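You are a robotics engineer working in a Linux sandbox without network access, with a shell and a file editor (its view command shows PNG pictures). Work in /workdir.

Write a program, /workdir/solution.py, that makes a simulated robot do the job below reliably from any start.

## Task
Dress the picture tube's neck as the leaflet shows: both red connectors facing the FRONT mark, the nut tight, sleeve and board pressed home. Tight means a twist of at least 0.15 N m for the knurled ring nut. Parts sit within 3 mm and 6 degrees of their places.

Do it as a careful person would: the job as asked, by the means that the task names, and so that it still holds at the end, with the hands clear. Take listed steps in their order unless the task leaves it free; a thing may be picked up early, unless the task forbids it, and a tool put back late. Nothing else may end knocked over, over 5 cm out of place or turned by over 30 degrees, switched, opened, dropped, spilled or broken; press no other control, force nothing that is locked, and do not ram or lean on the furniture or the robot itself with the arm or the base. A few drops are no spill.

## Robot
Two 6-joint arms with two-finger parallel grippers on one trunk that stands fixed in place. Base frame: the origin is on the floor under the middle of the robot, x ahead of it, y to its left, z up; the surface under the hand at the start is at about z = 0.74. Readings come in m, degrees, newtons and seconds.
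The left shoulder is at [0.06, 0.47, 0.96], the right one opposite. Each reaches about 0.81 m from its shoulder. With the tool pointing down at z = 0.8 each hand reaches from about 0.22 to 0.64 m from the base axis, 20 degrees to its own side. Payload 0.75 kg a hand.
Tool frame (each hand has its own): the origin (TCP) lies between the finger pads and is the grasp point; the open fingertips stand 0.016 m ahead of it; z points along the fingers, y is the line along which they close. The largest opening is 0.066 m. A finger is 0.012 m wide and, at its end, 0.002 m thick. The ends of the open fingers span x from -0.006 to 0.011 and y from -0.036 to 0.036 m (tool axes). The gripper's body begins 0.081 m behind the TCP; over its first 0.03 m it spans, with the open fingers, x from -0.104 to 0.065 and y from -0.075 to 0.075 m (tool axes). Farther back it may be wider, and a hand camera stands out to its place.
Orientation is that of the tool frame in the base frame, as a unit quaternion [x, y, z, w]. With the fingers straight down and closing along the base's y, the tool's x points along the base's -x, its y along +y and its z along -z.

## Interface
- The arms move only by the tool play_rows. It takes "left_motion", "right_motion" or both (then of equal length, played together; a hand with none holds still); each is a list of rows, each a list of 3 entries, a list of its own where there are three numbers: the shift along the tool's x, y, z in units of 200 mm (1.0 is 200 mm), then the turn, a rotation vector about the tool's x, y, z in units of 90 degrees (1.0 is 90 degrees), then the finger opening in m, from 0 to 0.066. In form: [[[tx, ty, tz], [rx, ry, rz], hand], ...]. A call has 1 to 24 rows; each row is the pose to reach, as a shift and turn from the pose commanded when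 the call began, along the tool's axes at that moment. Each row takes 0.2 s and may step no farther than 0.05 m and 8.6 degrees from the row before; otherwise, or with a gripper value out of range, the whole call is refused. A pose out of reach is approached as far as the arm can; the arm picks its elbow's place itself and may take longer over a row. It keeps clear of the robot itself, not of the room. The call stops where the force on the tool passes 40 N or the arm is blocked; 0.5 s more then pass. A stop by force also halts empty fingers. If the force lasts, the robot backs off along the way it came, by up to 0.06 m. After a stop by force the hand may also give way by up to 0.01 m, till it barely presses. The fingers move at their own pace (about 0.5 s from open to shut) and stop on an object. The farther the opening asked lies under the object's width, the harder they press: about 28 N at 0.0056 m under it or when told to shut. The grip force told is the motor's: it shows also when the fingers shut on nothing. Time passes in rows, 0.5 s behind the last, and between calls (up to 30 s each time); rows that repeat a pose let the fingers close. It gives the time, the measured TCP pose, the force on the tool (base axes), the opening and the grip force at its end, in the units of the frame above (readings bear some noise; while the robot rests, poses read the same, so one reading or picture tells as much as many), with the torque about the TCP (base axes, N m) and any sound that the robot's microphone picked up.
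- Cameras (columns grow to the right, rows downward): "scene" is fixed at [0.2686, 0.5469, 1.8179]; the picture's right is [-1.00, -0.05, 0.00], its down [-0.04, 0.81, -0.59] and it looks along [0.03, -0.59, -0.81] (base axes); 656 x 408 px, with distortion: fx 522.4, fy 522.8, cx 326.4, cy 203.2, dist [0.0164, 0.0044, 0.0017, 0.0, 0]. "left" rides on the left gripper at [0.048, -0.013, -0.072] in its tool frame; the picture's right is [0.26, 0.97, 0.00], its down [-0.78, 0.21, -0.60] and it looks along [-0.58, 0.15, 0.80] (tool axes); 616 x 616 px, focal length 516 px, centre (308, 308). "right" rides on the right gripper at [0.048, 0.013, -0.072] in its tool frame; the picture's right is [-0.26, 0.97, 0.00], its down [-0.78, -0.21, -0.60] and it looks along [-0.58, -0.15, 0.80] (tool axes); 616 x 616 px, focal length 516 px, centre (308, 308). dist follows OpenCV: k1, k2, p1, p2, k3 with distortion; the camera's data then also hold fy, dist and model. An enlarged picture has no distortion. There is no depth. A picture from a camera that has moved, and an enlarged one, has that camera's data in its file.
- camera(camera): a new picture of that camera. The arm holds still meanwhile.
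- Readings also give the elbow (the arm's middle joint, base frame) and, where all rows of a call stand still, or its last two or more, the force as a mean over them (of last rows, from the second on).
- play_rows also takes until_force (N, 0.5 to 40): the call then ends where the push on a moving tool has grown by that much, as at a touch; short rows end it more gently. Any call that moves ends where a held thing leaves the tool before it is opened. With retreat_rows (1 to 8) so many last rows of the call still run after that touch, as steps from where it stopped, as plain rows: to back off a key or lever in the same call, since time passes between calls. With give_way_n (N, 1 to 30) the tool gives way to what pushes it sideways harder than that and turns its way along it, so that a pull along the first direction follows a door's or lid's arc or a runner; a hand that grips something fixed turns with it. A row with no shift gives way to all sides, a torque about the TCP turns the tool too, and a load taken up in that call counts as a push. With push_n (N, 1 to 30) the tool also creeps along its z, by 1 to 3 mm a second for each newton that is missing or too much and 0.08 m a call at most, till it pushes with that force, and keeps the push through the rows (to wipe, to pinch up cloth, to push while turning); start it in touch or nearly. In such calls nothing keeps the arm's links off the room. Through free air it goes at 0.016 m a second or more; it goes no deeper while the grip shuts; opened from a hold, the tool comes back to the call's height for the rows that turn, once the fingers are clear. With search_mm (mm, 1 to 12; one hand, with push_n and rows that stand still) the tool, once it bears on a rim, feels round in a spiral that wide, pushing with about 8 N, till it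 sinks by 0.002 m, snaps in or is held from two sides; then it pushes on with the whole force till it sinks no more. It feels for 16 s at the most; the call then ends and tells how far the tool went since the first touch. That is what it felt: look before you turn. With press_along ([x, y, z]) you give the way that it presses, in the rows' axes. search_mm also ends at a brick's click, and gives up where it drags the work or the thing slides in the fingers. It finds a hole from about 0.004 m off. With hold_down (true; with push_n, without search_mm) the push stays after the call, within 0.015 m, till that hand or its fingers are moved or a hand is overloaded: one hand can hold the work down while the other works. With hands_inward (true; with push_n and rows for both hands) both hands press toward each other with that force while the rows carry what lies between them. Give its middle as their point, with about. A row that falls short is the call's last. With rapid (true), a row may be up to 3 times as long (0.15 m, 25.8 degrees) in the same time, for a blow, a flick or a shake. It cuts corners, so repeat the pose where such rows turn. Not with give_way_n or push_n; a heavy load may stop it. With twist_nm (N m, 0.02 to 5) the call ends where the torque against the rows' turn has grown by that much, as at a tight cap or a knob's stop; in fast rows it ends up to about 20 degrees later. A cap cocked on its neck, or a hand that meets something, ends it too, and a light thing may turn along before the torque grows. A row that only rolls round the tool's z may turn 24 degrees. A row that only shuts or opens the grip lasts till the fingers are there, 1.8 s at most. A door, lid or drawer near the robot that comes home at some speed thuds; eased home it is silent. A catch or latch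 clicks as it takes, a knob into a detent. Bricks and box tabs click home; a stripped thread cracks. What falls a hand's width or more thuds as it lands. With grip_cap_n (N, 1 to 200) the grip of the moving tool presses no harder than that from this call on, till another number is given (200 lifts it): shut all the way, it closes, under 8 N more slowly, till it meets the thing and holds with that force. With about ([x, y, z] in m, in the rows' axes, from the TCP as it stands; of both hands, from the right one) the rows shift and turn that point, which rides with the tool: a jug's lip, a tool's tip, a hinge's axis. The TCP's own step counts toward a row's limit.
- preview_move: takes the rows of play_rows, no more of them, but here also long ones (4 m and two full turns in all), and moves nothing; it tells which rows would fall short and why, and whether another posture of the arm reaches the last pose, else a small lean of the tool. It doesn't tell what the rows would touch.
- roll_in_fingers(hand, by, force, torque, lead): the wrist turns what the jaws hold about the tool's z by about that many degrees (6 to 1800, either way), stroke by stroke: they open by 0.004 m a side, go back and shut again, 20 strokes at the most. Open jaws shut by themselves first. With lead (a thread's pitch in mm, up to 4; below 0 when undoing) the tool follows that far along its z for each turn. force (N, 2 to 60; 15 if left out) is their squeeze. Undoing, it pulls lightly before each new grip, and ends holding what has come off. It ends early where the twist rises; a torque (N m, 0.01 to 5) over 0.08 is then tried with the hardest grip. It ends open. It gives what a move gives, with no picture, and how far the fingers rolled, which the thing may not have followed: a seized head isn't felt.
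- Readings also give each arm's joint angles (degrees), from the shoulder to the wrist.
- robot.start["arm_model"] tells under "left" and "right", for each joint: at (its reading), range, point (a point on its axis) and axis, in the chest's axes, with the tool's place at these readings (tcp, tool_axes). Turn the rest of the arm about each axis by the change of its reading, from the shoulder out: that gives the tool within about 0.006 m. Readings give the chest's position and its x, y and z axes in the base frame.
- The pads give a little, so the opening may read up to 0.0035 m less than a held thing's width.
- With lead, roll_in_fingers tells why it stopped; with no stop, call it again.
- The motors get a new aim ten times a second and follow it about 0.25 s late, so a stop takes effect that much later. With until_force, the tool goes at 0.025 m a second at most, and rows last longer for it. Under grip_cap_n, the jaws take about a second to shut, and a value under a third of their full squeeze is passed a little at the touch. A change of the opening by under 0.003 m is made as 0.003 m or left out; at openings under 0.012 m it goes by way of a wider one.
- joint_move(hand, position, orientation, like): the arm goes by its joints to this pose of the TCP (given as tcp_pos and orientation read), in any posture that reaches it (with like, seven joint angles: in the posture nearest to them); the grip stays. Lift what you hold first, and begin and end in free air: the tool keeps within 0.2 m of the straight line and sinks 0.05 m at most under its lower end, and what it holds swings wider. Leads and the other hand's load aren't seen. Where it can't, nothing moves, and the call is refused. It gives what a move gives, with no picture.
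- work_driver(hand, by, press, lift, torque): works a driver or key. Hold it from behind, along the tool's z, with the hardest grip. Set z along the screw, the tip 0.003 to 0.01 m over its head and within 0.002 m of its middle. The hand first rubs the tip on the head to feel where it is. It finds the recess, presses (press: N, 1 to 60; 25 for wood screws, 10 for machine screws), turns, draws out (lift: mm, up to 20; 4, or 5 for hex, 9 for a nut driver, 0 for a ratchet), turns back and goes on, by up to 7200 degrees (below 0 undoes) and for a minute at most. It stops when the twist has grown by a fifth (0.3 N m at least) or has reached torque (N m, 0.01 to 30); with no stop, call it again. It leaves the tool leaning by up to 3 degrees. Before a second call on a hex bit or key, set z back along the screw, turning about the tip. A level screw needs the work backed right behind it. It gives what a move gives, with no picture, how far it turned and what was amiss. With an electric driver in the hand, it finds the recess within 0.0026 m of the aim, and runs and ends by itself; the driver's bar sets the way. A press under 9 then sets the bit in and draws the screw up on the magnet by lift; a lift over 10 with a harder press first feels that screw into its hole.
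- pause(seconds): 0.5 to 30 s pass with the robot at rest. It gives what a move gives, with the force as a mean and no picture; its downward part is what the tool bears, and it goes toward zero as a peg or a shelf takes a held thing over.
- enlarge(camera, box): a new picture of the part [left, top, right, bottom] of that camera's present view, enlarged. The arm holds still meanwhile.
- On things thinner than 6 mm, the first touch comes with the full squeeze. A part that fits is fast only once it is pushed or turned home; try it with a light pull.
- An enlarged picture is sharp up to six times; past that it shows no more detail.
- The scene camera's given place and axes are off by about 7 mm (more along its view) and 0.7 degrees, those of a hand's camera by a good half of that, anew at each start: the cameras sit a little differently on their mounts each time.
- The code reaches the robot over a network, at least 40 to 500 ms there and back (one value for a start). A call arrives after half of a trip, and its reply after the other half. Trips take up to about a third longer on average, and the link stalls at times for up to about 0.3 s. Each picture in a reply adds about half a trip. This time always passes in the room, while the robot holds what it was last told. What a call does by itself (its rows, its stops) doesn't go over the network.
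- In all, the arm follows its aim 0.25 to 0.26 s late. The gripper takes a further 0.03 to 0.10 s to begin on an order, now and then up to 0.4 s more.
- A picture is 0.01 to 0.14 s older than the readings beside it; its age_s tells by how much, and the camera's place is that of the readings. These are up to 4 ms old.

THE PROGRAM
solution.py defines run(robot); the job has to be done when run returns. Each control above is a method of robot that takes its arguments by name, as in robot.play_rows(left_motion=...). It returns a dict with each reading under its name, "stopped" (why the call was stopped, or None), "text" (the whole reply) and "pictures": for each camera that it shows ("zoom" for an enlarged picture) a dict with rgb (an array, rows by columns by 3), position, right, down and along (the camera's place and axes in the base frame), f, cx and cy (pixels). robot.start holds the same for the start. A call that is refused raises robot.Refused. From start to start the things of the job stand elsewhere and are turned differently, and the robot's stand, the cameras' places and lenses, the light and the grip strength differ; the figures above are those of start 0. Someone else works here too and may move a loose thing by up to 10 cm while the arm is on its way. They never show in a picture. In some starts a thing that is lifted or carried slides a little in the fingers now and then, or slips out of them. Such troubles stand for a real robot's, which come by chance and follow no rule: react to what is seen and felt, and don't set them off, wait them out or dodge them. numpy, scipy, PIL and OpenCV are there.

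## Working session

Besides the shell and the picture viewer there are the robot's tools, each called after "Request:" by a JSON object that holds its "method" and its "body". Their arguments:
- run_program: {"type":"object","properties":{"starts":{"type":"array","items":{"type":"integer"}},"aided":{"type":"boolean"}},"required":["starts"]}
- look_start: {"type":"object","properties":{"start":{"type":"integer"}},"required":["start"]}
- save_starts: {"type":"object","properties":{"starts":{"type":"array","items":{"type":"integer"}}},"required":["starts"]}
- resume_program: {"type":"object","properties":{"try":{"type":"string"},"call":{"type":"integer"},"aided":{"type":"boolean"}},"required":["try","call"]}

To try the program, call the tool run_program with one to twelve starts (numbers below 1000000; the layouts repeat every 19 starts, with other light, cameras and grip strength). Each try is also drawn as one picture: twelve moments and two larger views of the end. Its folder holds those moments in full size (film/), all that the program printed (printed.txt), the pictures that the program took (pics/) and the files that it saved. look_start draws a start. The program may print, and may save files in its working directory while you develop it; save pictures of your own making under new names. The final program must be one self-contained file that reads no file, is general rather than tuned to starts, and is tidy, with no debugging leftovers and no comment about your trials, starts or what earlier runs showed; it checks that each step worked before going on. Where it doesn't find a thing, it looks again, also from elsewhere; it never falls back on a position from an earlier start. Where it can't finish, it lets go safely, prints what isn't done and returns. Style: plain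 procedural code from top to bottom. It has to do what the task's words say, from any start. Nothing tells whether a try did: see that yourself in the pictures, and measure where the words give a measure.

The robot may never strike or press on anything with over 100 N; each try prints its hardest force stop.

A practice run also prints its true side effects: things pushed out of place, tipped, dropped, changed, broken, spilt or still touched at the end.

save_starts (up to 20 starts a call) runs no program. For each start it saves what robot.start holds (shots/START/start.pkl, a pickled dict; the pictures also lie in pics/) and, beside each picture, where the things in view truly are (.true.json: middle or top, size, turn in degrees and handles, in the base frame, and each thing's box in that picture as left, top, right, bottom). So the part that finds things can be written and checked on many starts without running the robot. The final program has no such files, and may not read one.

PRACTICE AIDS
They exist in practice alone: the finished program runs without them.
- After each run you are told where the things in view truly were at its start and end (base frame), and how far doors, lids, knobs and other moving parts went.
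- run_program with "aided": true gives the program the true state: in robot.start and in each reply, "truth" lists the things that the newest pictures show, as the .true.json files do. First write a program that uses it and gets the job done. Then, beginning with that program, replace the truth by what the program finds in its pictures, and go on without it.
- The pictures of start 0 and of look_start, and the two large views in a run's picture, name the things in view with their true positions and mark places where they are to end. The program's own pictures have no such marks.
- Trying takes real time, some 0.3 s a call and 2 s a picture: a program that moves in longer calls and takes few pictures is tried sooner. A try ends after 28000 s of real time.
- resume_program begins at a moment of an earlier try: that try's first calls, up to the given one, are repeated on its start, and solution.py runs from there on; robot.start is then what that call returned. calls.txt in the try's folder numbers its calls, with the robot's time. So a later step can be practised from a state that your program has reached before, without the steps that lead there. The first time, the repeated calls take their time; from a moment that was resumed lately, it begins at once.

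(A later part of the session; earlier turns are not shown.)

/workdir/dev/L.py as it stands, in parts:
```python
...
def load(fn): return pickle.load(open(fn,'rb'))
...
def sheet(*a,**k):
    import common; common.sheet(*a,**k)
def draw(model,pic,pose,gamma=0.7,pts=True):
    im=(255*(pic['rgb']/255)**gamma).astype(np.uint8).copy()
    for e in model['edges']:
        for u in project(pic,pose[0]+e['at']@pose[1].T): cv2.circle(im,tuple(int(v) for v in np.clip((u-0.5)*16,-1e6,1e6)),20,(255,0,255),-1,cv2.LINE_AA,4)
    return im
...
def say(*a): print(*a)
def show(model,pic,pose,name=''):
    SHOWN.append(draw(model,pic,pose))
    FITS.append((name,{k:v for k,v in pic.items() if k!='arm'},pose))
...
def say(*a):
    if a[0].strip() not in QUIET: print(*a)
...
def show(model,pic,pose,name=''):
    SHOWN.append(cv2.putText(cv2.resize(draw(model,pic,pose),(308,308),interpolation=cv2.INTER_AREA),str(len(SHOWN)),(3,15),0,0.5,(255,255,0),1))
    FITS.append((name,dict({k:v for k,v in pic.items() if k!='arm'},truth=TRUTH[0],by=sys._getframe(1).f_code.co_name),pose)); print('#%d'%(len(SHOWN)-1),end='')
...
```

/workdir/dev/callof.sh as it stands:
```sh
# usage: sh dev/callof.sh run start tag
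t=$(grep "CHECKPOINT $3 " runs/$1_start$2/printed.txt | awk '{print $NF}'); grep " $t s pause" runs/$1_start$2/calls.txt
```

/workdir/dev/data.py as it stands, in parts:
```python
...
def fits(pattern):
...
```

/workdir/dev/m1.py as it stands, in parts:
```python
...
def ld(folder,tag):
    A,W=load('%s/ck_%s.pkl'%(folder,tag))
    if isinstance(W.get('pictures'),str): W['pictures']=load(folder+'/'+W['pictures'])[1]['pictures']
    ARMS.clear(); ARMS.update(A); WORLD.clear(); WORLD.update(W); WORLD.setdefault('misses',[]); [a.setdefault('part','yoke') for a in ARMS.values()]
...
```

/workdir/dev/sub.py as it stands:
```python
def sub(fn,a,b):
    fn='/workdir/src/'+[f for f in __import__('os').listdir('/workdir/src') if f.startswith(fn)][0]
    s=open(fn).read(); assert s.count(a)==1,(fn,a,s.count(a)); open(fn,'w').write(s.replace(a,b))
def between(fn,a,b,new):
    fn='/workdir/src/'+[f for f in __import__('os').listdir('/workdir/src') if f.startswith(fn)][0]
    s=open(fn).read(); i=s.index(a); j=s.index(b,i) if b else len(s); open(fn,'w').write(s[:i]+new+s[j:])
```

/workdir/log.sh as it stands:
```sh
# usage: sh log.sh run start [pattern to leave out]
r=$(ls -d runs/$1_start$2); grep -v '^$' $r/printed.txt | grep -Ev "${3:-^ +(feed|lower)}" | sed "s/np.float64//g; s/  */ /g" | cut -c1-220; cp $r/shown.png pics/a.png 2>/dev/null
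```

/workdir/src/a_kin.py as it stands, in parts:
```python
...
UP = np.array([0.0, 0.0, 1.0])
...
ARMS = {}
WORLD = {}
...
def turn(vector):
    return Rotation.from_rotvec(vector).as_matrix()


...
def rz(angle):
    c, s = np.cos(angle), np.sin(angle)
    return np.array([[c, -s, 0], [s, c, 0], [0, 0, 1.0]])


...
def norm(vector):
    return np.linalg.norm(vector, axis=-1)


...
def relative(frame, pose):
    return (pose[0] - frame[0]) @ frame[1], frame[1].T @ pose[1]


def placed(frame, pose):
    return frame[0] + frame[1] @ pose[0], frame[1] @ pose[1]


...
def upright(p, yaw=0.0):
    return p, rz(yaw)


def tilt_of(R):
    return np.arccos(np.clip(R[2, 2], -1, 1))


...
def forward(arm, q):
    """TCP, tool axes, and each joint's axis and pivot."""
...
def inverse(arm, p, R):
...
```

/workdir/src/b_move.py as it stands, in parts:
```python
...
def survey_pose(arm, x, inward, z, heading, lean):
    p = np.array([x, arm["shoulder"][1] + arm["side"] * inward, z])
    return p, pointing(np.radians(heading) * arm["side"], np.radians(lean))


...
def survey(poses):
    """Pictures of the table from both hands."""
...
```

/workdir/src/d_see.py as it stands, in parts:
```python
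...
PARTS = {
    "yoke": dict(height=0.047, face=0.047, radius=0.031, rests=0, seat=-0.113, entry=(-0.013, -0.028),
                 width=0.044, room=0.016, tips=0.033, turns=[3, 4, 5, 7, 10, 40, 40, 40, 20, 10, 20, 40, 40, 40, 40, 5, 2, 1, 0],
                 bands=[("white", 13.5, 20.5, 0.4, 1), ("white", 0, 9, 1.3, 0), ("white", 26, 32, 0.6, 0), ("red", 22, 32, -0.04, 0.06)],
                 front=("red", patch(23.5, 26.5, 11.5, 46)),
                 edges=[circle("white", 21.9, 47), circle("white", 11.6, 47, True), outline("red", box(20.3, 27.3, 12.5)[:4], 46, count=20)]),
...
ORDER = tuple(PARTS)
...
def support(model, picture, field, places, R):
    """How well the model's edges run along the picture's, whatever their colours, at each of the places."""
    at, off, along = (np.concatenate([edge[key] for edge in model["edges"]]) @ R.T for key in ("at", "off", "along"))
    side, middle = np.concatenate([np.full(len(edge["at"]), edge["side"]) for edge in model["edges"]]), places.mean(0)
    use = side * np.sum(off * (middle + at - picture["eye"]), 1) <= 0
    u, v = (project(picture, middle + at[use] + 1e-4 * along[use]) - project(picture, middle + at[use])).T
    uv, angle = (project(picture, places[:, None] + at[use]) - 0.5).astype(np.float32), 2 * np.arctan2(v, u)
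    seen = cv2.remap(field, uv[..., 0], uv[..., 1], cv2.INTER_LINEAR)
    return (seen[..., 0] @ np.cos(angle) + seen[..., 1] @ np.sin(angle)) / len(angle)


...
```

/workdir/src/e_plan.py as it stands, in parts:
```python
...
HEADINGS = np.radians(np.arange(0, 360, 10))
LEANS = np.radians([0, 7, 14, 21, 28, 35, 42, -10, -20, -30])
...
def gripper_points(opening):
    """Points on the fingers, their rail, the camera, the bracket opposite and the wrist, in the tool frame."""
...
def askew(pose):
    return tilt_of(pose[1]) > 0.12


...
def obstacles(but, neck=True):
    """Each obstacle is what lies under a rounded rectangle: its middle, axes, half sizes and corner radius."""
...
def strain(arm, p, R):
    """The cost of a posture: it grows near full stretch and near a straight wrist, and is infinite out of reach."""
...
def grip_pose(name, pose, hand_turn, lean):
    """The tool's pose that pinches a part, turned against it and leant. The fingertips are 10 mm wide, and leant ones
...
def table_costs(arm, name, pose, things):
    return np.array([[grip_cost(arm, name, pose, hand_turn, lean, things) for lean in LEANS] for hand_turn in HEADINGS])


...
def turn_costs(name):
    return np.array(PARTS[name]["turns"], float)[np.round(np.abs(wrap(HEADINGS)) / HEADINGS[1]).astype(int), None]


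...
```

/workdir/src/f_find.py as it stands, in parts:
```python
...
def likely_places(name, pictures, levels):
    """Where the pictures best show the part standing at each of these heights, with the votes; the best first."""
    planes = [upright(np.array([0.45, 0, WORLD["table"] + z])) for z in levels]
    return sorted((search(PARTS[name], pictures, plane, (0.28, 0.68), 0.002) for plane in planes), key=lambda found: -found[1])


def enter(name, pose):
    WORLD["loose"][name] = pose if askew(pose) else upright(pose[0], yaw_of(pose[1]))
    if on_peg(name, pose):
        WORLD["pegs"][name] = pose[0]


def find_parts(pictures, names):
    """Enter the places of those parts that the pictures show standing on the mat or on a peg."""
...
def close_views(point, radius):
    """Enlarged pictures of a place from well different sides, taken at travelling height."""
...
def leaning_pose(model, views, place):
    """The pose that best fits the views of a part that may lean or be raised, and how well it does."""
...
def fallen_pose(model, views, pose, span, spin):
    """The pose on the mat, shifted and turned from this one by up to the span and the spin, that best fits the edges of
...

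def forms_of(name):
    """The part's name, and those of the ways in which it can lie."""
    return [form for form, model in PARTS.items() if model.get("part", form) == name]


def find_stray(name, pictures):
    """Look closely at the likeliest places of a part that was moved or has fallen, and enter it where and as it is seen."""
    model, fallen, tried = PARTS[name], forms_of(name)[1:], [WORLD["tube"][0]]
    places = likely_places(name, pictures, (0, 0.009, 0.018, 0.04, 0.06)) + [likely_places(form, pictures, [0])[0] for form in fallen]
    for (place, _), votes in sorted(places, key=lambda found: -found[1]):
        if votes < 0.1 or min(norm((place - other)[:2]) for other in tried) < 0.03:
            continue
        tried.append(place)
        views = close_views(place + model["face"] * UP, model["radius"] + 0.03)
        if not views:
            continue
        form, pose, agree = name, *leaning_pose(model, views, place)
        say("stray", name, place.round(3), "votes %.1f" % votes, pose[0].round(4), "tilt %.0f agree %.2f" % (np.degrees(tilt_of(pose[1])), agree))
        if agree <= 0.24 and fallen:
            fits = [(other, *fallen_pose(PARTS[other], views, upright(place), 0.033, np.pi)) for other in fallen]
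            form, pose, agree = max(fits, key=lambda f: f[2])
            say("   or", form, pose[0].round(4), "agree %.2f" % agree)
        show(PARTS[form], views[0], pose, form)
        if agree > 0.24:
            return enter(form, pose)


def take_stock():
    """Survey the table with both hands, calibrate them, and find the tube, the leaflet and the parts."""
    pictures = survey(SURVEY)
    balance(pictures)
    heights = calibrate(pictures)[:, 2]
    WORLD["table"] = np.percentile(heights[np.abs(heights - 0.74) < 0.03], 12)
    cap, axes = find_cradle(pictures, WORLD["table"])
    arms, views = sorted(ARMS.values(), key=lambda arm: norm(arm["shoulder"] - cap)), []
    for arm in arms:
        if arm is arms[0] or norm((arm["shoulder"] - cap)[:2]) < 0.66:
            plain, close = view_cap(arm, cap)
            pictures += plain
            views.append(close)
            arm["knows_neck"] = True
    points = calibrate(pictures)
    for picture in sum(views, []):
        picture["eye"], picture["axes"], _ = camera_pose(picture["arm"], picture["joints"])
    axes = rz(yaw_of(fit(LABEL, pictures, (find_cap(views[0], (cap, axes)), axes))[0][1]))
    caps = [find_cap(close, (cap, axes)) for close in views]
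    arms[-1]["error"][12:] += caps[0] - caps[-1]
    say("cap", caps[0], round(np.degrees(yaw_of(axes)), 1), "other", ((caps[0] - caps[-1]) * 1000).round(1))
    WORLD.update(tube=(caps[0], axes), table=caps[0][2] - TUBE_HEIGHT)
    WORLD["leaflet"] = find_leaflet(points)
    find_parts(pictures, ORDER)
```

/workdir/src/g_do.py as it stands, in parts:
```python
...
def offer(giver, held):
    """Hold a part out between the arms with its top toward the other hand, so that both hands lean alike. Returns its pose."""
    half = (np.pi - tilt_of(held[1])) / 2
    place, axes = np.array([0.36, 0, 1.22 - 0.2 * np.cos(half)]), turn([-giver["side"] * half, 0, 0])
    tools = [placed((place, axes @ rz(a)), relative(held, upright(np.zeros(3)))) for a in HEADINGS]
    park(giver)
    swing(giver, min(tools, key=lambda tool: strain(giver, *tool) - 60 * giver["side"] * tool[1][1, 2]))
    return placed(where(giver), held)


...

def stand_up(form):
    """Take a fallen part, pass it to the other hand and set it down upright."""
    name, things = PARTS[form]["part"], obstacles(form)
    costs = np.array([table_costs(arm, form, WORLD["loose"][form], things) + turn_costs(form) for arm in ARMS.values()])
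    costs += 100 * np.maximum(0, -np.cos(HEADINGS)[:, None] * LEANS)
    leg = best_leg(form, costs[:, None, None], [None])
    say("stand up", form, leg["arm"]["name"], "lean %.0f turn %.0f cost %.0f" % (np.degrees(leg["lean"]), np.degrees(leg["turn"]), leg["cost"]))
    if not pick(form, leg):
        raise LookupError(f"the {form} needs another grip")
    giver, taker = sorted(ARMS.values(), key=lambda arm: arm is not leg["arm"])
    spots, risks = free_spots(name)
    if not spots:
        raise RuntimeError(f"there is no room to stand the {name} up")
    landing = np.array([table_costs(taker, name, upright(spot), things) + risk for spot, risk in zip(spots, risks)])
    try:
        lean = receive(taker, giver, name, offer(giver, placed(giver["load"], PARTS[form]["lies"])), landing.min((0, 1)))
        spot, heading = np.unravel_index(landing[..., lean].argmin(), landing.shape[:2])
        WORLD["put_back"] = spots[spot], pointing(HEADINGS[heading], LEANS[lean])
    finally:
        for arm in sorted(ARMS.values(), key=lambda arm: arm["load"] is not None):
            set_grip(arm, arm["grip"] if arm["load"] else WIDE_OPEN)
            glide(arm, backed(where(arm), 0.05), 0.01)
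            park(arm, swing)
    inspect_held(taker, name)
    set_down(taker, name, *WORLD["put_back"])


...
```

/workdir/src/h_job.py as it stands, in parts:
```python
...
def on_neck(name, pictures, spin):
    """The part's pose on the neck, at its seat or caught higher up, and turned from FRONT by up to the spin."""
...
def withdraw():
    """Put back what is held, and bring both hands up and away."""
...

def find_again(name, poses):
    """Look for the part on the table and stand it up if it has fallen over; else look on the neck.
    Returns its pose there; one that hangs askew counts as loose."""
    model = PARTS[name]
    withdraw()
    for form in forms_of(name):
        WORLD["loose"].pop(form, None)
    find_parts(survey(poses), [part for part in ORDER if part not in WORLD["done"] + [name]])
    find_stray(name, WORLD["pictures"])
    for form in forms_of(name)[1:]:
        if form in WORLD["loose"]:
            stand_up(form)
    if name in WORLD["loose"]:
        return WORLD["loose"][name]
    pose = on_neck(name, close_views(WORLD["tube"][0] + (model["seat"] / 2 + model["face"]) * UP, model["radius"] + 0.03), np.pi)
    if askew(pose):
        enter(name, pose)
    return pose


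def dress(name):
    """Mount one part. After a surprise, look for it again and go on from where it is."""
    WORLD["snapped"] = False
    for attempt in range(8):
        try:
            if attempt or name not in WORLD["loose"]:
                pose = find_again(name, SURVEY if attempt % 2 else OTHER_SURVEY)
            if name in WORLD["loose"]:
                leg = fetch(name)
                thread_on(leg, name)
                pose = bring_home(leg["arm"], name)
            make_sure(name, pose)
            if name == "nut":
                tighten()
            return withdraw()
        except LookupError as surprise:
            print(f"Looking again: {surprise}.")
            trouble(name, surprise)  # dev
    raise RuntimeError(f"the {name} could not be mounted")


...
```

Request:
{"method": "run_program", "body": {"starts": [2,4,5,7,9,13], "aided": true}}

```text
start 2: the program ran to its end; ended at 1418 s after 638 calls; force stops 0; side effects: none; picture: runs/052_start2/film.png
truly, at the start (base frame, m): deflection yoke middle [0.529, -0.083, 0.763], turned 114.0 degrees; purity ring middle [0.542, -0.504, 0.76], turned -51.0 degrees; four-pole ring middle [0.487, -0.381, 0.76], turned -86.0 degrees; six-pole ring middle [0.514, -0.443, 0.76], turned -61.0 degrees; magnet sleeve middle [0.441, 0.066, 0.756], turned -76.0 degrees; knurled ring nut middle [0.383, -0.359, 0.745], turned -124.0 degrees; neck board middle [0.355, 0.025, 0.754], turned -116.0 degrees
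truly, at the end (base frame, m): deflection yoke middle [0.31, -0.37, 0.763], turned -70.0 degrees; purity ring middle [0.542, -0.504, 0.76], turned -51.0 degrees; four-pole ring middle [0.487, -0.381, 0.76], turned -86.0 degrees; six-pole ring middle [0.514, -0.443, 0.76], turned -61.0 degrees; magnet sleeve middle [0.43, -0.313, 0.756], turned 74.0 degrees; knurled ring nut middle [0.383, -0.359, 0.745], turned -124.0 degrees; neck board middle [0.3, 0.011, 0.754], turned -89.0 degrees; peg board middle [0.517, -0.441, 0.752], turned -66.0 degrees

start 4: the program ran to its end; ended at 1226 s after 554 calls; force stops 0; side effects: none; picture: runs/052_start4/film.png
truly, at the start (base frame, m): deflection yoke middle [0.581, 0.093, 0.763], turned 124.0 degrees; purity ring middle [0.503, -0.33, 0.76], turned -95.0 degrees; four-pole ring middle [0.549, -0.205, 0.76], turned -130.0 degrees; six-pole ring middle [0.526, -0.268, 0.76], turned -105.0 degrees; magnet sleeve middle [0.482, 0.218, 0.756], turned -32.0 degrees; knurled ring nut middle [0.3, -0.16, 0.745], turned -156.0 degrees; neck board middle [0.291, 0.196, 0.754], turned -118.0 degrees
truly, at the end (base frame, m): deflection yoke middle [0.303, -0.048, 0.763], turned 51.0 degrees; magnet sleeve middle [0.037, 0.191, 0.064], turned -29.0 degrees; knurled ring nut middle [0.3, -0.16, 0.745], turned -156.0 degrees; neck board middle [0.329, 0.15, 0.754], turned -90.0 degrees

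start 5: the program ran to its end; ended at 1406 s after 661 calls; force stops 0; side effects: none; picture: runs/052_start5/film.png
truly, at the start (base frame, m): deflection yoke middle [0.478, -0.036, 0.763], turned -50.0 degrees; purity ring middle [0.442, -0.496, 0.76], turned -92.0 degrees; four-pole ring middle [0.481, -0.368, 0.76], turned -127.0 degrees; six-pole ring middle [0.462, -0.433, 0.76], turned -102.0 degrees; magnet sleeve middle [0.295, -0.016, 0.756], turned -78.0 degrees; knurled ring nut middle [0.288, -0.362, 0.745], turned -26.0 degrees; neck board middle [0.295, 0.068, 0.754], turned -141.0 degrees; peg board middle [0.465, -0.433, 0.752], turned -107.0 degrees
truly, at the end (base frame, m): deflection yoke middle [0.5, -0.281, 0.763], turned 5.0 degrees; purity ring middle [0.442, -0.496, 0.76], turned -92.0 degrees; four-pole ring middle [0.481, -0.368, 0.76], turned -127.0 degrees; six-pole ring middle [0.462, -0.433, 0.76], turned -102.0 degrees; magnet sleeve middle [0.399, 0.048, 0.756], turned 67.0 degrees; knurled ring nut middle [0.288, -0.362, 0.745], turned -26.0 degrees; neck board middle [0.368, -0.332, 0.754], turned -90.0 degrees; peg board middle [0.465, -0.433, 0.752], turned -107.0 degrees

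start 7: the program ran to its end; ended at 861 s after 350 calls; force stops 0; side effects: wj sleeve is still touched; wj sleeve does not stay where it was left; picture: runs/052_start7/film.png
truly, at the start (base frame, m): deflection yoke middle [0.525, -0.271, 0.763], turned -120.0 degrees; purity ring middle [0.243, -0.494, 0.76], turned -94.0 degrees; four-pole ring middle [0.287, -0.367, 0.76], turned -129.0 degrees; six-pole ring middle [0.265, -0.431, 0.76], turned -104.0 degrees; magnet sleeve middle [0.641, -0.153, 0.756], turned -154.0 degrees; knurled ring nut middle [0.232, -0.221, 0.745], turned 100.0 degrees; neck board middle [0.46, 0.088, 0.754], turned 155.0 degrees; peg board middle [0.268, -0.432, 0.752], turned -109.0 degrees; leaflet middle [0.598, -0.464, 0.873], turned -129.0 degrees
truly, at the end (base frame, m): deflection yoke middle [0.525, -0.271, 0.763], turned -120.0 degrees; purity ring middle [0.243, -0.494, 0.76], turned -94.0 degrees; four-pole ring middle [0.287, -0.367, 0.76], turned -129.0 degrees; six-pole ring middle [0.265, -0.431, 0.76], turned -104.0 degrees; magnet sleeve middle [0.529, 0.039, 0.915], turned -124.0 degrees; knurled ring nut middle [0.232, -0.221, 0.745], turned 100.0 degrees; neck board middle [0.455, -0.342, 0.754], turned 169.0 degrees; peg board middle [0.268, -0.432, 0.752], turned -109.0 degrees; leaflet middle [0.598, -0.464, 0.873], turned -129.0 degrees

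start 9: the program ran to its end; ended at 1167 s after 486 calls; force stops 0; side effects: none; picture: runs/052_start9/film.png
truly, at the start (base frame, m): deflection yoke middle [0.408, -0.02, 0.763], turned -96.0 degrees; purity ring middle [0.419, -0.448, 0.76], turned -77.0 degrees; four-pole ring middle [0.424, -0.314, 0.76], turned -112.0 degrees; six-pole ring middle [0.421, -0.381, 0.76], turned -87.0 degrees; magnet sleeve middle [0.548, 0.138, 0.756], turned 15.0 degrees; knurled ring nut middle [0.269, -0.279, 0.745], turned -39.0 degrees; neck board middle [0.282, 0.008, 0.754], turned -121.0 degrees; peg board middle [0.425, -0.381, 0.752], turned -92.0 degrees
truly, at the end (base frame, m): deflection yoke middle [0.218, -0.38, 0.77], turned 136.0 degrees; purity ring middle [0.419, -0.45, 0.76], turned -49.0 degrees; four-pole ring middle [0.421, -0.321, 0.761], turned -113.0 degrees; six-pole ring middle [0.413, -0.394, 0.761], turned -63.0 degrees; magnet sleeve middle [0.311, 0.067, 0.756], turned -158.0 degrees; knurled ring nut middle [0.269, -0.279, 0.745], turned -39.0 degrees; neck board middle [0.523, -0.324, 0.754], turned 91.0 degrees; peg board middle [0.425, -0.382, 0.752], turned -92.0 degrees

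start 13: the program ran to its end; ended at 977 s after 493 calls; force stops 0; side effects: none; picture: runs/052_start13/film.png
truly, at the start (base frame, m): deflection yoke middle [0.415, 0.09, 0.763], turned 56.0 degrees; purity ring middle [0.429, -0.404, 0.76], turned -86.0 degrees; four-pole ring middle [0.454, -0.272, 0.76], turned -121.0 degrees; six-pole ring middle [0.442, -0.338, 0.76], turned -96.0 degrees; magnet sleeve middle [0.256, 0.155, 0.756], turned -112.0 degrees; knurled ring nut middle [0.322, -0.274, 0.745], turned 107.0 degrees; neck board middle [0.252, 0.075, 0.754], turned -93.0 degrees
truly, at the end (base frame, m): deflection yoke middle [0.349, 0.12, 0.763], turned -75.0 degrees; purity ring middle [0.429, -0.404, 0.76], turned -86.0 degrees; four-pole ring middle [0.454, -0.272, 0.76], turned -121.0 degrees; six-pole ring middle [0.442, -0.338, 0.76], turned -96.0 degrees; magnet sleeve middle [0.327, 0.051, 0.756], turned -22.0 degrees; knurled ring nut middle [0.322, -0.274, 0.745], turned 107.0 degrees; neck board middle [0.243, 0.082, 0.754], turned -106.0 degrees; peg board middle [0.445, -0.339, 0.752], turned -101.0 degrees
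```

```bash
cd /workdir; for s in 2 4 5 7 9 13; do echo "== $s"; sh log.sh 052 $s 'settle|feed|lower|^found|held|inspect|offered|^cap|cradle|CHECKPOINT' | cut -c1-150; done
```

```text
== 2
receive (17, 8) cost 0 [ 41. 18. 66. 55. 57. -64.] [-41. 19. 75. -84. 50. 87.]
receive (17, 8) cost 0 [ 41. 18. 66. 55. 57. -64.] [-41. 20. 75. -84. 50. 87.]
The knocked upturned board ([0.289, -0.4, 0.754], 180)
stray board [ 0.291 -0.397 0.74 ] votes 4.8 [ 0.2957 -0.3768 0.7347] tilt 20 agree 0.09
 or upturned board [ 0.291 -0.3985 0.7404] agree 0.82
#7stand up upturned board right lean 7 turn 30 cost 2
receive (18, 4) cost 9 [ -36. 30. 48. -63. 80. -152.] [41. 20. 76. 90. 50. 95.]
receive (18, 3) cost 4 [-41. 14. 70. -54. 50. -97.] [41. 20. 76. 90. 50. 95.]
The result board ([0.3, 0.011, 0.754], 0)
receive (26, 3) cost 0 [ 40. 20. 63. 53. 63. 127.] [-41. 21. 73. -80. 51. 80.]
receive (26, 3) cost 0 [ 40. 20. 63. 53. 63. 127.] [-42. 21. 73. -80. 51. 80.]
The knocked upturned sleeve None
stray sleeve [ 0.377 -0.003 0.74 ] votes 10.1 [ 0.3766 -0.0018 0.7614] tilt 10 agree 0.18
 or upturned sleeve [ 0.3755 -0.003 0.7404] agree 0.61
#24stand up upturned sleeve right lean 0 turn 30 cost 12
Looking again: the upturned sleeve is not where it was
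stray sleeve [0.441 0.007 0.74 ] votes 5.9 [0.4398 0.0053 0.7619] tilt 6 agree 0.16
 or upturned sleeve [0.4395 0.007 0.7404] agree 0.51
#27stand up upturned sleeve left lean 28 turn 10 cost 6
receive (17, 2) cost 3 [ 41. 18. 70. 56. 54. 113.] [-42. 19. 76. -75. 48. -95.]
receive (17, 2) cost 3 [ 41. 19. 69. 55. 55. 113.] [-42. 19. 76. -75. 48. -95.]
The result sleeve ([0.43, -0.313, 0.756], 0)
receive (0, 0) cost 0 [-43. 21. 72. -49. 54. 65.] [ 47. 23. 65. 41. 53. 140.]
receive (0, 0) cost 0 [-43. 21. 72. -49. 54. 65.] [ 47. 23. 65. 41. 53. 141.]
The knocked toppled yoke ([0.375, 0.203, 0.766], 102)
stray yoke [0.377 0.209 0.74 ] votes 9.3 [0.3933 0.2196 0.732 ] tilt 20 agree 0.09
 or toppled yoke [0.3785 0.2075 0.7404] agree 0.58
#44stand up toppled yoke left lean 0 turn 0 cost 0
receive (18, 1) cost 1 [ 41. 19. 77. 55. 52. -72.] [-47. 27. 62. -37. 57. 54.]
receive (18, 0) cost 3 [42. 19. 76. 51. 53. 96.] [-47. 27. 62. -37. 57. 54.]
The result yoke ([0.31, -0.37, 0.763], 0)
== 4
receive (5, 6) cost 0 [ 49. 19. 52. 21. 63. 128.] [-41. 19. 76. -93. 50. 60.]
receive (5, 6) cost 0 [ 49. 19. 52. 21. 63. 128.] [-41. 19. 76. -93. 50. 60.]
The knocked upturned board ([0.344, -0.26, 0.754], 180)
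stray board [ 0.341 -0.259 0.741] votes 6.3 [ 0.3221 -0.2797 0.7377] tilt 23 agree 0.04
 or upturned board [ 0.341 -0.2605 0.7409] agree 0.83
#7stand up upturned board right lean 0 turn 0 cost 0
receive (0, 4) cost 13 [ -35. 31. 48. -70. 81. -158.] [ 41. 19. 76. 94. 49. -46.]
receive (18, 7) cost 17 [-42. 10. 84. -89. 38. 156.] [ 41. 19. 76. 94. 49. -46.]
The result board ([0.329, 0.15, 0.754], 0)
receive (0, 4) cost 0 [ 39. 22. 56. 54. 68. 130.] [-42. 20. 75. -93. 48. 76.]
receive (0, 4) cost 0 [ 39. 22. 56. 54. 68. 130.] [-42. 20. 74. -93. 48. 76.]
HEARD thud, thud None 604.9
The test knock failed upturned sleeve the upturned sleeve is not in the fingers
The knocked upturned sleeve ([0.037, 0.191, 0.064], 106)
stray sleeve [ 0.519 -0.039 0.741] votes 5.5 [ 0.5186 -0.0519 0.7631] tilt 28 agree 0.05
 or toppled sleeve [ 0.519 -0.0345 0.7409] agree 0.24
#23stray sleeve [ 0.205 -0.369 0.741] votes 0.7 [ 0.2108 -0.3697 0.7325] tilt 23 agree 0.03
 or toppled sleeve [ 0.196 -0.396 0.7409] agree 0.19
#24stray sleeve [0.213 0.139 0.75 ] votes 0.7 [0.2098 0.1191 0.7437] tilt 8 agree 0.02
 or toppled sleeve [0.183 0.1675 0.7409] agree 0.14
#25stray sleeve [0.677 0.145 0.741] votes 0.7 [0.6656 0.1496 0.7706] tilt 24 agree 0.22
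 or toppled sleeve [0.665 0.16 0.7409] agree 0.33
#26Stopped there is no free way to take the toppled sleeve to the neck
The result sleeve ([0.037, 0.191, 0.064], 106)
receive (0, 1) cost 0 [ 42. 22. 72. 52. 55. -88.] [-47. 25. 61. -39. 60. 146.]
receive (0, 1) cost 0 [ 42. 22. 72. 52. 55. -88.] [-47. 25. 61. -39. 60. 145.]
The knocked toppled yoke ([0.304, 0.025, 0.765], 101)
stray yoke [0.305 0.027 0.741] votes 8.9 [0.3234 0.0292 0.7405] tilt 11 agree 0.12
 or toppled yoke [0.308 0.027 0.7409] agree 0.50
#34stand up toppled yoke left lean 0 turn 0 cost 2
receive (18, 1) cost 1 [ 42. 19. 75. 52. 53. -68.] [-47. 27. 62. -38. 58. 54.]
receive (18, 7) cost 2 [ 41. 18. 79. 57. 50. 122.] [-47. 27. 62. -38. 57. 54.]
The result yoke ([0.303, -0.048, 0.763], 0)
== 5
The knocked upturned board ([0.514, 0.354, 0.754], 180)
stray board [0.511 0.357 0.742] votes 4.9 [0.5075 0.3707 0.7302] tilt 19 agree 0.08
 or upturned board [0.5125 0.357 0.7418] agree 0.66
#4stand up upturned board left lean 0 turn 0 cost 0
receive (0, 2) cost 20 [42. 11. 90. 94. 35. 19.] [ -41. 21. 82. -100. 50. 166.]
receive (18, 9) cost 7 [ 37. 26. 55. 57. 72. -44.] [ -41. 21. 82. -100. 50. 166.]
The result board ([0.368, -0.332, 0.754], 0)
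receive (0, 0) cost 0 [-44. 22. 70. -45. 54. 62.] [45. 25. 63. 41. 57. 35.]
receive (0, 0) cost 0 [-44. 22. 70. -45. 54. 62.] [45. 25. 63. 41. 57. 35.]
The knocked toppled sleeve ([0.411, 0.029, 0.758], 107)
stray sleeve [0.413 0.031 0.742] votes 10.8 [0.4154 0.0265 0.7492] tilt 24 agree 0.11
 or toppled sleeve [0.419 0.0415 0.7418] agree 0.45
#21stand up toppled sleeve left lean 0 turn 180 cost 6
receive (0, 0) cost 1 [ 43. 23. 77. 49. 50. 111.] [ -45. 26. 74. -48. 49. -112.]
receive (0, 0) cost 1 [ 42. 22. 80. 56. 49. 104.] [ -45. 26. 73. -48. 49. -112.]
Looking again: the right hand has met something
TRUTH sleeve [0.537, -0.226, 0.756] -117.0 tilt 180
stray sleeve [ 0.539 -0.223 0.742] votes 8.3 [ 0.5381 -0.2233 0.7644] tilt 8 agree 0.19
 or upturned sleeve [ 0.539 -0.223 0.7418] agree 0.55
#31stand up upturned sleeve right lean -10 turn 200 cost 3
receive (29, 8) cost 4 [-47. 12. 75. -50. 37. 98.] [ 41. 20. 75. 87. 51. -82.]
receive (29, 8) cost 4 [-46. 12. 75. -52. 38. 99.] [ 41. 20. 75. 87. 51. -82.]
The result sleeve ([0.399, 0.048, 0.756], 0)
receive (0, 2) cost 1 [-42. 20. 79. -60. 48. 77.] [ 47. 26. 61. 33. 60. 118.]
receive (0, 2) cost 1 [-42. 20. 79. -60. 48. 77.] [ 47. 26. 61. 33. 60. 118.]
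The knocked toppled yoke ([0.434, 0.208, 0.766], 102)
stray yoke [0.425 0.213 0.742] votes 6.3 [0.4047 0.201 0.754 ] tilt 21 agree 0.12
 or toppled yoke [0.4295 0.21 0.7418] agree 0.49
#48stand up toppled yoke left lean 0 turn 0 cost 0
receive (18, 1) cost 2 [ 41. 20. 80. 58. 50. -77.] [-46. 29. 66. -43. 53. 61.]
receive (18, 7) cost 4 [38. 23. 79. 62. 57. 81.] [-46. 29. 65. -43. 53. 61.]
The result yoke ([0.5, -0.281, 0.763], 0)
== 7
receive (4, 4) cost 0 [ 39. 21. 58. 54. 66. 128.] [-41. 19. 78. -94. 49. 35.]
receive (4, 4) cost 0 [ 39. 21. 58. 54. 66. 128.] [-41. 19. 77. -94. 49. 34.]
The knocked upturned board ([0.385, 0.02, 0.754], 180)
stray board [0.391 0.025 0.741] votes 4.8 [0.3717 0.0072 0.7362] tilt 23 agree 0.03
 or upturned board [0.391 0.022 0.7409] agree 0.80
#7stand up upturned board left lean -20 turn 120 cost 4
Looking again: the upturned board is not where it was
TRUTH board [0.467, 0.006, 0.754] -157.0 tilt 180
stray board [0.471 0.009 0.741] votes 2.8 [ 0.4494 -0.0096 0.7422] tilt 24 agree 0.04
 or upturned board [0.4725 0.0075 0.7409] agree 0.78
#10stand up upturned board left lean -10 turn 220 cost 9
receive (0, 8) cost 4 [ 44. 12. 74. 53. 43. -92.] [-41. 20. 74. -86. 51. 81.]
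receive (0, 4) cost 6 [ 37. 26. 50. 55. 76. 143.] [-41. 20. 74. -86. 51. 81.]
The result board ([0.455, -0.342, 0.754], 0)
receive (0, 4) cost 10 [-43. 19. 88. -78. 39. 85.] [ 48. 28. 58. 26. 64. 109.]
receive (0, 4) cost 10 [-43. 19. 88. -78. 39. 85.] [ 48. 28. 58. 26. 64. 109.]
CRASH Traceback (most recent call last):
 File "solution.py", line 1736, in dev_run
 try: job(robot)
 ~~~^^^^^^^
 File "solution.py", line 1769, in job
 try: knock(name,form,rng)
 ~~~~~^^^^^^^^^^^^^^^
 File "solution.py", line 1760, in knock
 set_down(taker,form,*WORLD['put_back']); withdraw()
 ~~~~~~~~^^^^^^^^^^^^^^^^^^^^^^^^^^^^^^^
 File "solution.py", line 1276, in set_down
 ~~~~~~~~~~~~^^^^^^^^^^^
 ~~~~~~~~~~~~~~~^^^^^^^^^^^^^^^^^^^^^^^^^^^^^^^^^^^^^^^^^^^^^^^^^^^^^^^^^
 File "solution.py", line 690, in pose_in_fingers
 scores = support(model, picture, coarse, places, R_new) * odds(places, R_new)
 ~~~~~~~^^^^^^^^^^^^^^^^^^^^^^^^^^^^^^^^^^^^^^^
 File "solution.py", line 645, in support
 seen = cv2.remap(field, uv[..., 0], uv[..., 1], cv2.INTER_LINEAR)
cv2.error: OpenCV(4.12.0) /io/opencv/modules/imgproc/src/imgwarp.cpp:1703: error: (-215:Assertion failed) !_map1.empty() in function 'remap'
== 9
receive (20, 6) cost 0 [ 50. 21. 49. 18. 66. 129.] [-41. 19. 78. -91. 50. -91.]
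receive (20, 6) cost 0 [ 50. 21. 49. 18. 66. 129.] [-41. 19. 78. -91. 50. -91.]
The knocked upturned board ([0.3, 0.093, 0.754], 180)
stray board [0.301 0.091 0.741] votes 4.7 [0.2811 0.0713 0.7196] tilt 20 agree 0.03
 or upturned board [0.301 0.091 0.7406] agree 0.57
#7stand up upturned board left lean 0 turn 0 cost 0
receive (0, 3) cost 5 [42. 14. 71. 57. 47. 97.] [-41. 19. 76. -93. 49. 115.]
receive (0, 0) cost 17 [37. 18. 78. 93. 54. -2.] [-41. 19. 76. -94. 49. 116.]
The result board ([0.523, -0.324, 0.754], 0)
receive (0, 7) cost 0 [ 47. 20. 67. 35. 54. -81.] [-45. 21. 69. -50. 52. -45.]
receive (0, 7) cost 0 [ 47. 20. 67. 35. 54. -81.] [-45. 21. 69. -50. 52. -45.]
The knocked toppled sleeve ([0.27, -0.107, 0.758], 107)
stray sleeve [ 0.269 -0.111 0.741] votes 8.8 [ 0.265 -0.1088 0.7445] tilt 20 agree 0.12
 or toppled sleeve [ 0.26 -0.102 0.7406] agree 0.46
#24stand up toppled sleeve right lean 0 turn 0 cost 13
receive (0, 0) cost 0 [ -44. 22. 71. -46. 54. -117.] [ 46. 24. 67. 42. 54. -59.]
receive (0, 0) cost 0 [ -42. 23. 70. -48. 57. -116.] [ 46. 25. 67. 42. 54. -59.]
The result sleeve ([0.311, 0.067, 0.756], 0)
The knocked toppled yoke ([0.218, -0.38, 0.77], 94)
stray yoke [ 0.215 -0.387 0.741] votes 2.1 [ 0.2104 -0.4027 0.7414] tilt 23 agree 0.11
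 or toppled yoke [ 0.2105 -0.3885 0.7406] agree 0.32
#38Stopped there is no free way to take the toppled yoke to the neck
The result yoke ([0.218, -0.38, 0.77], 94)
== 13
The knocked upturned board ([0.243, 0.082, 0.754], 0)
stray board [0.245 0.083 0.737] votes 6.1 [0.2442 0.0819 0.7365] tilt 1 agree 0.48
#4The result board ([0.243, 0.082, 0.754], 0)
receive (18, 1) cost 0 [ 44. 23. 65. 40. 60. 124.] [-53. 16. 77. -27. 31. 159.]
receive (18, 1) cost 0 [ 44. 23. 65. 40. 60. 124.] [-53. 16. 77. -27. 31. 159.]
The knocked toppled sleeve ([0.539, -0.347, 0.758], 107)
stray sleeve [ 0.537 -0.349 0.737] votes 10.3 [ 0.5303 -0.3494 0.7376] tilt 27 agree 0.17
 or toppled sleeve [ 0.534 -0.3595 0.7374] agree 0.52
#12stand up toppled sleeve right lean 0 turn 0 cost 0
receive (0, 0) cost 0 [ -44. 23. 69. -45. 55. -118.] [ 45. 24. 68. 44. 54. -60.]
receive (0, 0) cost 0 [ -43. 23. 70. -46. 55. -117.] [ 45. 24. 68. 44. 54. -60.]
The result sleeve ([0.327, 0.051, 0.756], 0)
receive (0, 0) cost 0 [ 43. 21. 71. 48. 54. -64.] [ -46. 24. 64. -43. 55. -130.]
receive (0, 0) cost 0 [ 43. 21. 71. 48. 54. -64.] [ -46. 24. 64. -43. 55. -130.]
The knocked toppled yoke ([0.346, -0.353, 0.765], 101)
stray yoke [ 0.339 -0.355 0.737] votes 4.0 [ 0.3365 -0.3571 0.7281] tilt 15 agree 0.11
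 or toppled yoke [ 0.3405 -0.355 0.7374] agree 0.53
#29stand up toppled yoke right lean 0 turn 0 cost 3
receive (18, 1) cost 1 [-41. 20. 75. -55. 54. 70.] [ 47. 28. 60. 40. 57. -55.]
receive (18, 7) cost 2 [-40. 19. 76. -57. 54. -92.] [ 47. 28. 60. 40. 57. -55.]
The result yoke ([0.349, 0.12, 0.763], 0)
```

```bash
cd /workdir && sh log.sh 052 5 'feed|lower|^found' | sed -n '/The knocked toppled sleeve/,/stand up upturned/p' | cut -c1-170; python3 - <<'E'
import sys; sys.path.insert(0,'/workdir/dev')
from L import *
F=load('/workdir/runs/052_start5/fits.pkl')
sheet([draw(PARTS[F[i][0]],F[i][1],F[i][2],0.5) for i in range(22,32)],'/workdir/pics/a.png',5,0.6)
E
t=$(grep "CHECKPOINT trouble1" runs/052_start5/printed.txt | awk '{print $NF}'); grep -B22 " $t s pause" runs/052_start5/calls.txt | cut -c1-150
```

```text
The knocked toppled sleeve ([0.411, 0.029, 0.758], 107)
CHECKPOINT down_sleeve 556.1
stray sleeve [0.413 0.031 0.742] votes 10.8 [0.4154 0.0265 0.7492] tilt 24 agree 0.11
 or toppled sleeve [0.419 0.0415 0.7418] agree 0.45
#21stand up toppled sleeve left lean 0 turn 180 cost 6
#22 inspect toppled sleeve [ 0. -1.5 0. ] 0.0 agree 0.47
#23 inspect toppled sleeve [1.5 0. 0. ] 0.0 agree 0.37
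#24 held toppled sleeve [ 4.8 -0.9 30. ] moved [ 1.1 1.2 -0.3] [ 0. -0. -0.] sure 0.53 open 39.6
#25 held toppled sleeve [ 4.8 -0.9 30. ] moved [-0. -0. -0.] [0. 0. 0.] sure 0.63 open 39.6
receive (0, 0) cost 1 [ 43. 23. 77. 49. 50. 111.] [ -45. 26. 74. -48. 49. -112.]
#26 offered [ 1.1 -0.9 4.3] [-0.5 3.6 -0. ]
receive (0, 0) cost 1 [ 42. 22. 80. 56. 49. 104.] [ -45. 26. 73. -48. 49. -112.]
#27 offered [-0.1 0. 0.2] [-0.1 0. -0. ]
#28 inspect sleeve [ 0.2 0.9 -1. ] 0.0 agree 0.57
#29 held sleeve [ 1.6 0.4 36.1] moved [-0.5 0.4 6.7] [-0.3 1. 0. ] sure 0.51 open 27.2
#30 held sleeve [ 1.6 0.4 36.1] moved [ 0. 0. -0.] [ 0. -0. 0.] sure 0.62 open 27.2
HEARD thud stopped in row 14 (right hand): the held thing left the tool; the commanded pose is now the measured one 787.9
Looking again: the right hand has met something
TROUBLE ['job', 'find_again', 'stand_up', 'set_down', 'settle']
CHECKPOINT trouble1 789.0
TRUTH sleeve [0.537, -0.226, 0.756] -117.0 tilt 180
stray sleeve [ 0.539 -0.223 0.742] votes 8.3 [ 0.5381 -0.2233 0.7644] tilt 8 agree 0.19
 or upturned sleeve [ 0.539 -0.223 0.7418] agree 0.55
#31stand up upturned sleeve right lean -10 turn 200 cost 3
349 742.9 s play_rows
350 744.0 s play_rows
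351 745.1 s play_rows
352 745.3 s enlarge
353 748.1 s play_rows
354 749.2 s play_rows
355 750.3 s play_rows
356 751.3 s play_rows
357 752.8 s play_rows
358 754.3 s play_rows
359 756.2 s play_rows
360 761.6 s play_rows
361 764.3 s play_rows
362 765.5 s play_rows
363 767.6 s play_rows
364 773.1 s play_rows
365 775.4 s play_rows
366 775.5 s enlarge
367 781.5 s play_rows
368 783.8 s play_rows
369 784.0 s enlarge
370 787.9 s play_rows
371 789.0 s pause
```

View /workdir/pics/a.png

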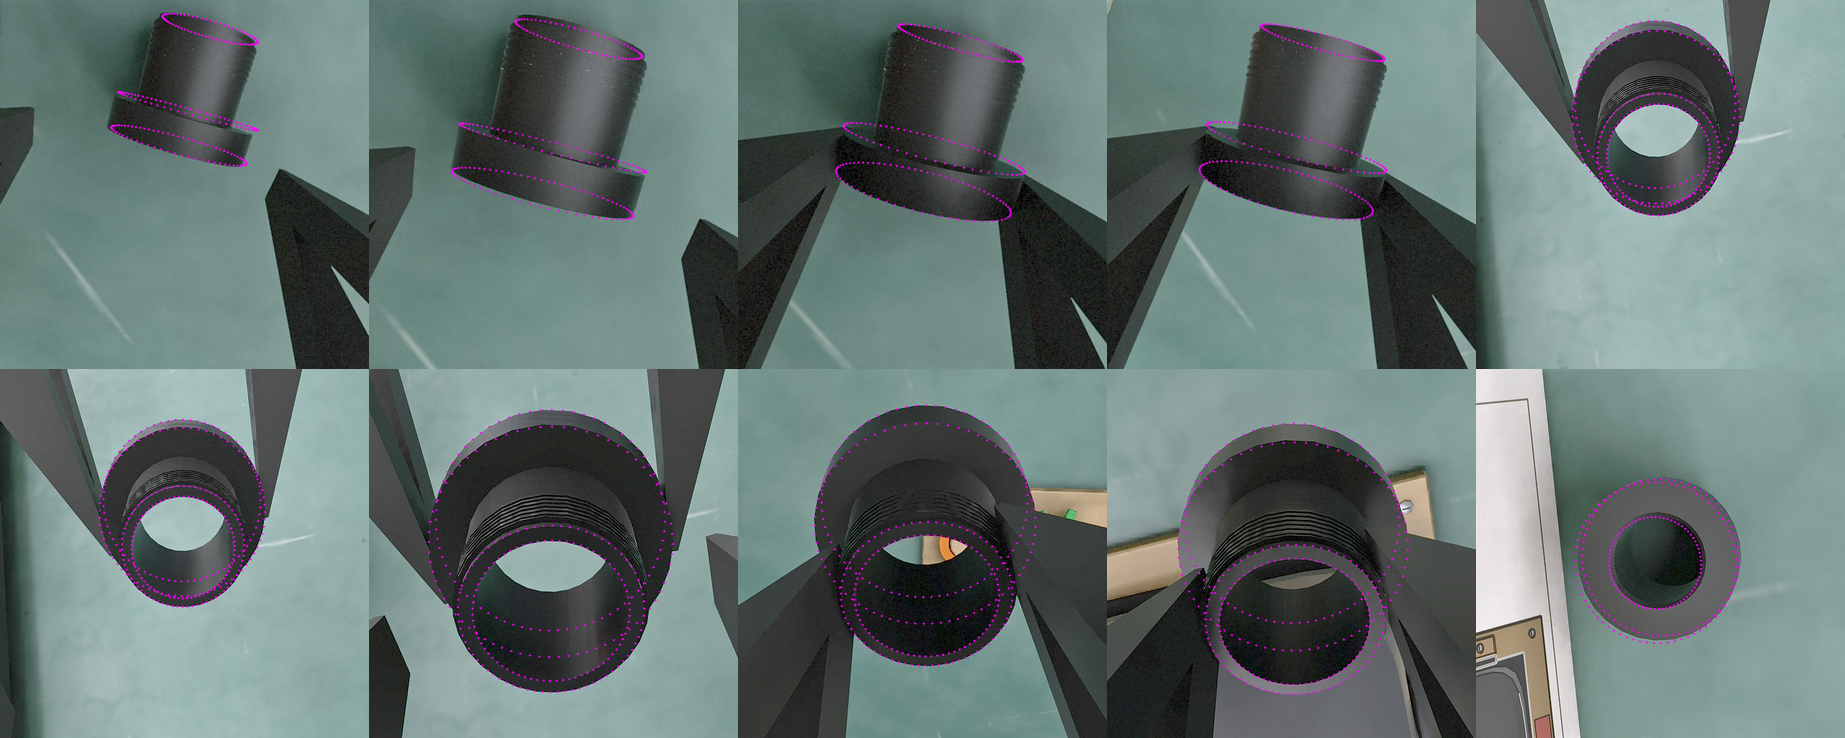

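```bash
cd /workdir && python3 - <<'E'
import sys; sys.path.insert(0,'dev')
from sub import *
sub('d','''    use = side * np.sum(off * (middle + at - picture["eye"]), 1) <= 0
''','''    hidden = side * np.sum(off * (middle + at - picture["eye"]), 1)
    use = hidden <= max(0, np.percentile(hidden, 25))
''')
sub('g','1.22 - 0.2 * np.cos(half)','1.26 - 0.2 * np.cos(half)')
between('f','def forms_of','def take_stock','''def find_stray(name, pictures):
    """Look closely at the likeliest places of a part that was moved or has fallen, and enter it where it is seen.
    Else return the best sight of it lying on its side or head, if any: that form's name and its pose."""
    model, tried, sights = PARTS[name], [WORLD["tube"][0]], []
    forms = [form for form in PARTS if PARTS[form].get("part") == name]
    places = likely_places(name, pictures, (0, 0.009, 0.018, 0.04, 0.06)) + [likely_places(form, pictures, [0])[0] for form in forms]
    for (place, _), votes in sorted(places, key=lambda found: -found[1]):
        if votes < 0.1 or min(norm((place - other)[:2]) for other in tried) < 0.03:
            continue
        tried.append(place)
        views = close_views(place + model["face"] * UP, model["radius"] + 0.03)
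        if not views:
            continue
        pose, agree = leaning_pose(model, views, place)
        show(model, views[0], pose, name)
        say("stray", name, place.round(3), "votes %.1f" % votes, pose[0].round(4), "tilt %.0f agree %.2f" % (np.degrees(tilt_of(pose[1])), agree))
        if agree > 0.24:
            enter(name, pose)
            return None
        sights += [(form, *fallen_pose(PARTS[form], views, upright(place), 0.033, np.pi)) for form in forms]
        say("   or", [(form, round(float(agree), 2)) for form, _, agree in sights])
    form, pose, agree = max(sights, key=lambda sight: sight[2], default=(None, None, 0))
    return (form, pose) if agree > 0.3 else None


''')
between('h','def find_again','def dress','''def find_again(name, poses):
    """Look for the part standing on the table, else on the neck, else lying on the mat, where it is stood up.
    Returns its pose; one that hangs askew on the neck counts as loose."""
    model = PARTS[name]
    withdraw()
    WORLD["loose"] = {part: pose for part, pose in WORLD["loose"].items() if part in ORDER and part != name}
    find_parts(survey(poses), [part for part in ORDER if part not in WORLD["done"] + [name]])
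    fallen = find_stray(name, WORLD["pictures"])
    if name in WORLD["loose"]:
        return WORLD["loose"][name]
    try:
        pose = on_neck(name, close_views(WORLD["tube"][0] + (model["seat"] / 2 + model["face"]) * UP, model["radius"] + 0.03), np.pi)
    except LookupError:
        if not fallen:
            raise
        stand_up(*fallen)
        return WORLD["loose"][name]
    if askew(pose):
        enter(name, pose)
    return pose


''')
sub('g','''def stand_up(form):
    """Take a fallen part, pass it to the other hand and set it down upright."""
    name, things = PARTS[form]["part"], obstacles(form)
    costs = np.array([table_costs(arm, form, WORLD["loose"][form], things) + turn_costs(form) for arm in ARMS.values()])
''','''def stand_up(form, pose):
    """Take a fallen part, rather leaning away from its top, pass it to the other hand and set it down upright."""
    name, things, WORLD["loose"][form] = PARTS[form]["part"], obstacles(form), pose
    costs = np.array([table_costs(arm, form, pose, things) + turn_costs(form) for arm in ARMS.values()])
''')
E
cat > dev/m7.py <<'E'
import sys; sys.path.insert(0,'/workdir/dev')
from L import *
from m1 import ld
for s in (2,4,5,7,9,13):
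    ld('/workdir/runs/052_start%d'%s,'stock'); out=[]
    for giver in ARMS.values():
        for form in ('upturned board','toppled yoke'):
            worst=0
            for t in (HEADINGS[::6] if 'up' in form[:2] else [0,np.pi]):
                for l in LEANS:
                    if 'topp' in form and np.cos(t)*l<-0.4: continue
                    held=placed(relative(grip_pose(form,upright(np.zeros(3)),t,l),upright(np.zeros(3))),PARTS[form]['lies'])
                    half=(np.pi-tilt_of(held[1]))/2
                    place,axes=np.array([0.36,0,1.26-0.2*np.cos(half)]),turn([-giver['side']*half,0,0])
                    tools=[placed((place,axes@rz(a)),relative(held,upright(np.zeros(3)))) for a in HEADINGS]
                    tool=min(tools,key=lambda tool:strain(giver,*tool)-60*giver['side']*tool[1][1,2]); worst=max(worst,strain(giver,*tool))
                    q0=inverse(giver,*survey_pose(giver,0.28,-0.02,1.10,0,0)); q1=inverse(giver,*tool)
                    low=min((forward(giver,q)[0]+gripper_points(0.05)@forward(giver,q)[1].T)[:,2].min() for q in np.linspace(q0,q1,15))
                    if low<1.04: print('low',low)
            out.append(round(float(worst)))  if np.isfinite(worst) else out.append('inf')
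    print(s,out)
E
python3 dev/m7.py; for a in "050 42 trouble5" "050 44 trouble1" "050 85 trouble1" "046 85 trouble3" "046 42 trouble2" "046 44 trouble2"; do echo $a $(sh dev/callof.sh $a); done; grep -h TRUTH runs/050_start42/printed.txt
```

```text
2 [14, 0, 14, 0]
4 [14, 0, 14, 0]
5 [14, 0, 14, 0]
7 [14, 0, 14, 0]
9 [14, 0, 14, 0]
13 [14, 0, 14, 0]
050 42 trouble5 678 1298.2 s pause
050 44 trouble1 258 437.8 s pause
050 85 trouble1 225 378.6 s pause
046 85 trouble3 505 887.2 s pause
046 42 trouble2 406 770.9 s pause
046 44 trouble2 465 818.3 s pause
TRUTH orange ring [0.496, -0.331, 0.761] -96.0 tilt 24
TRUTH blue ring [0.545, -0.205, 0.761] -126.0 tilt 25
TRUTH blue ring [0.367, -0.166, 0.923] -90.0 tilt 52
TRUTH blue ring [0.244, -0.04, 0.742] 73.0 tilt 0
TRUTH blue ring [0.454, -0.011, 0.908] -95.0 tilt 22
TRUTH blue ring [0.454, -0.012, 0.909] -85.0 tilt 26
TRUTH blue ring [0.455, -0.012, 0.908] -71.0 tilt 27
TRUTH blue ring [0.455, -0.013, 0.914] -74.0 tilt 26
TRUTH blue ring [0.455, -0.013, 0.908] -70.0 tilt 27
```

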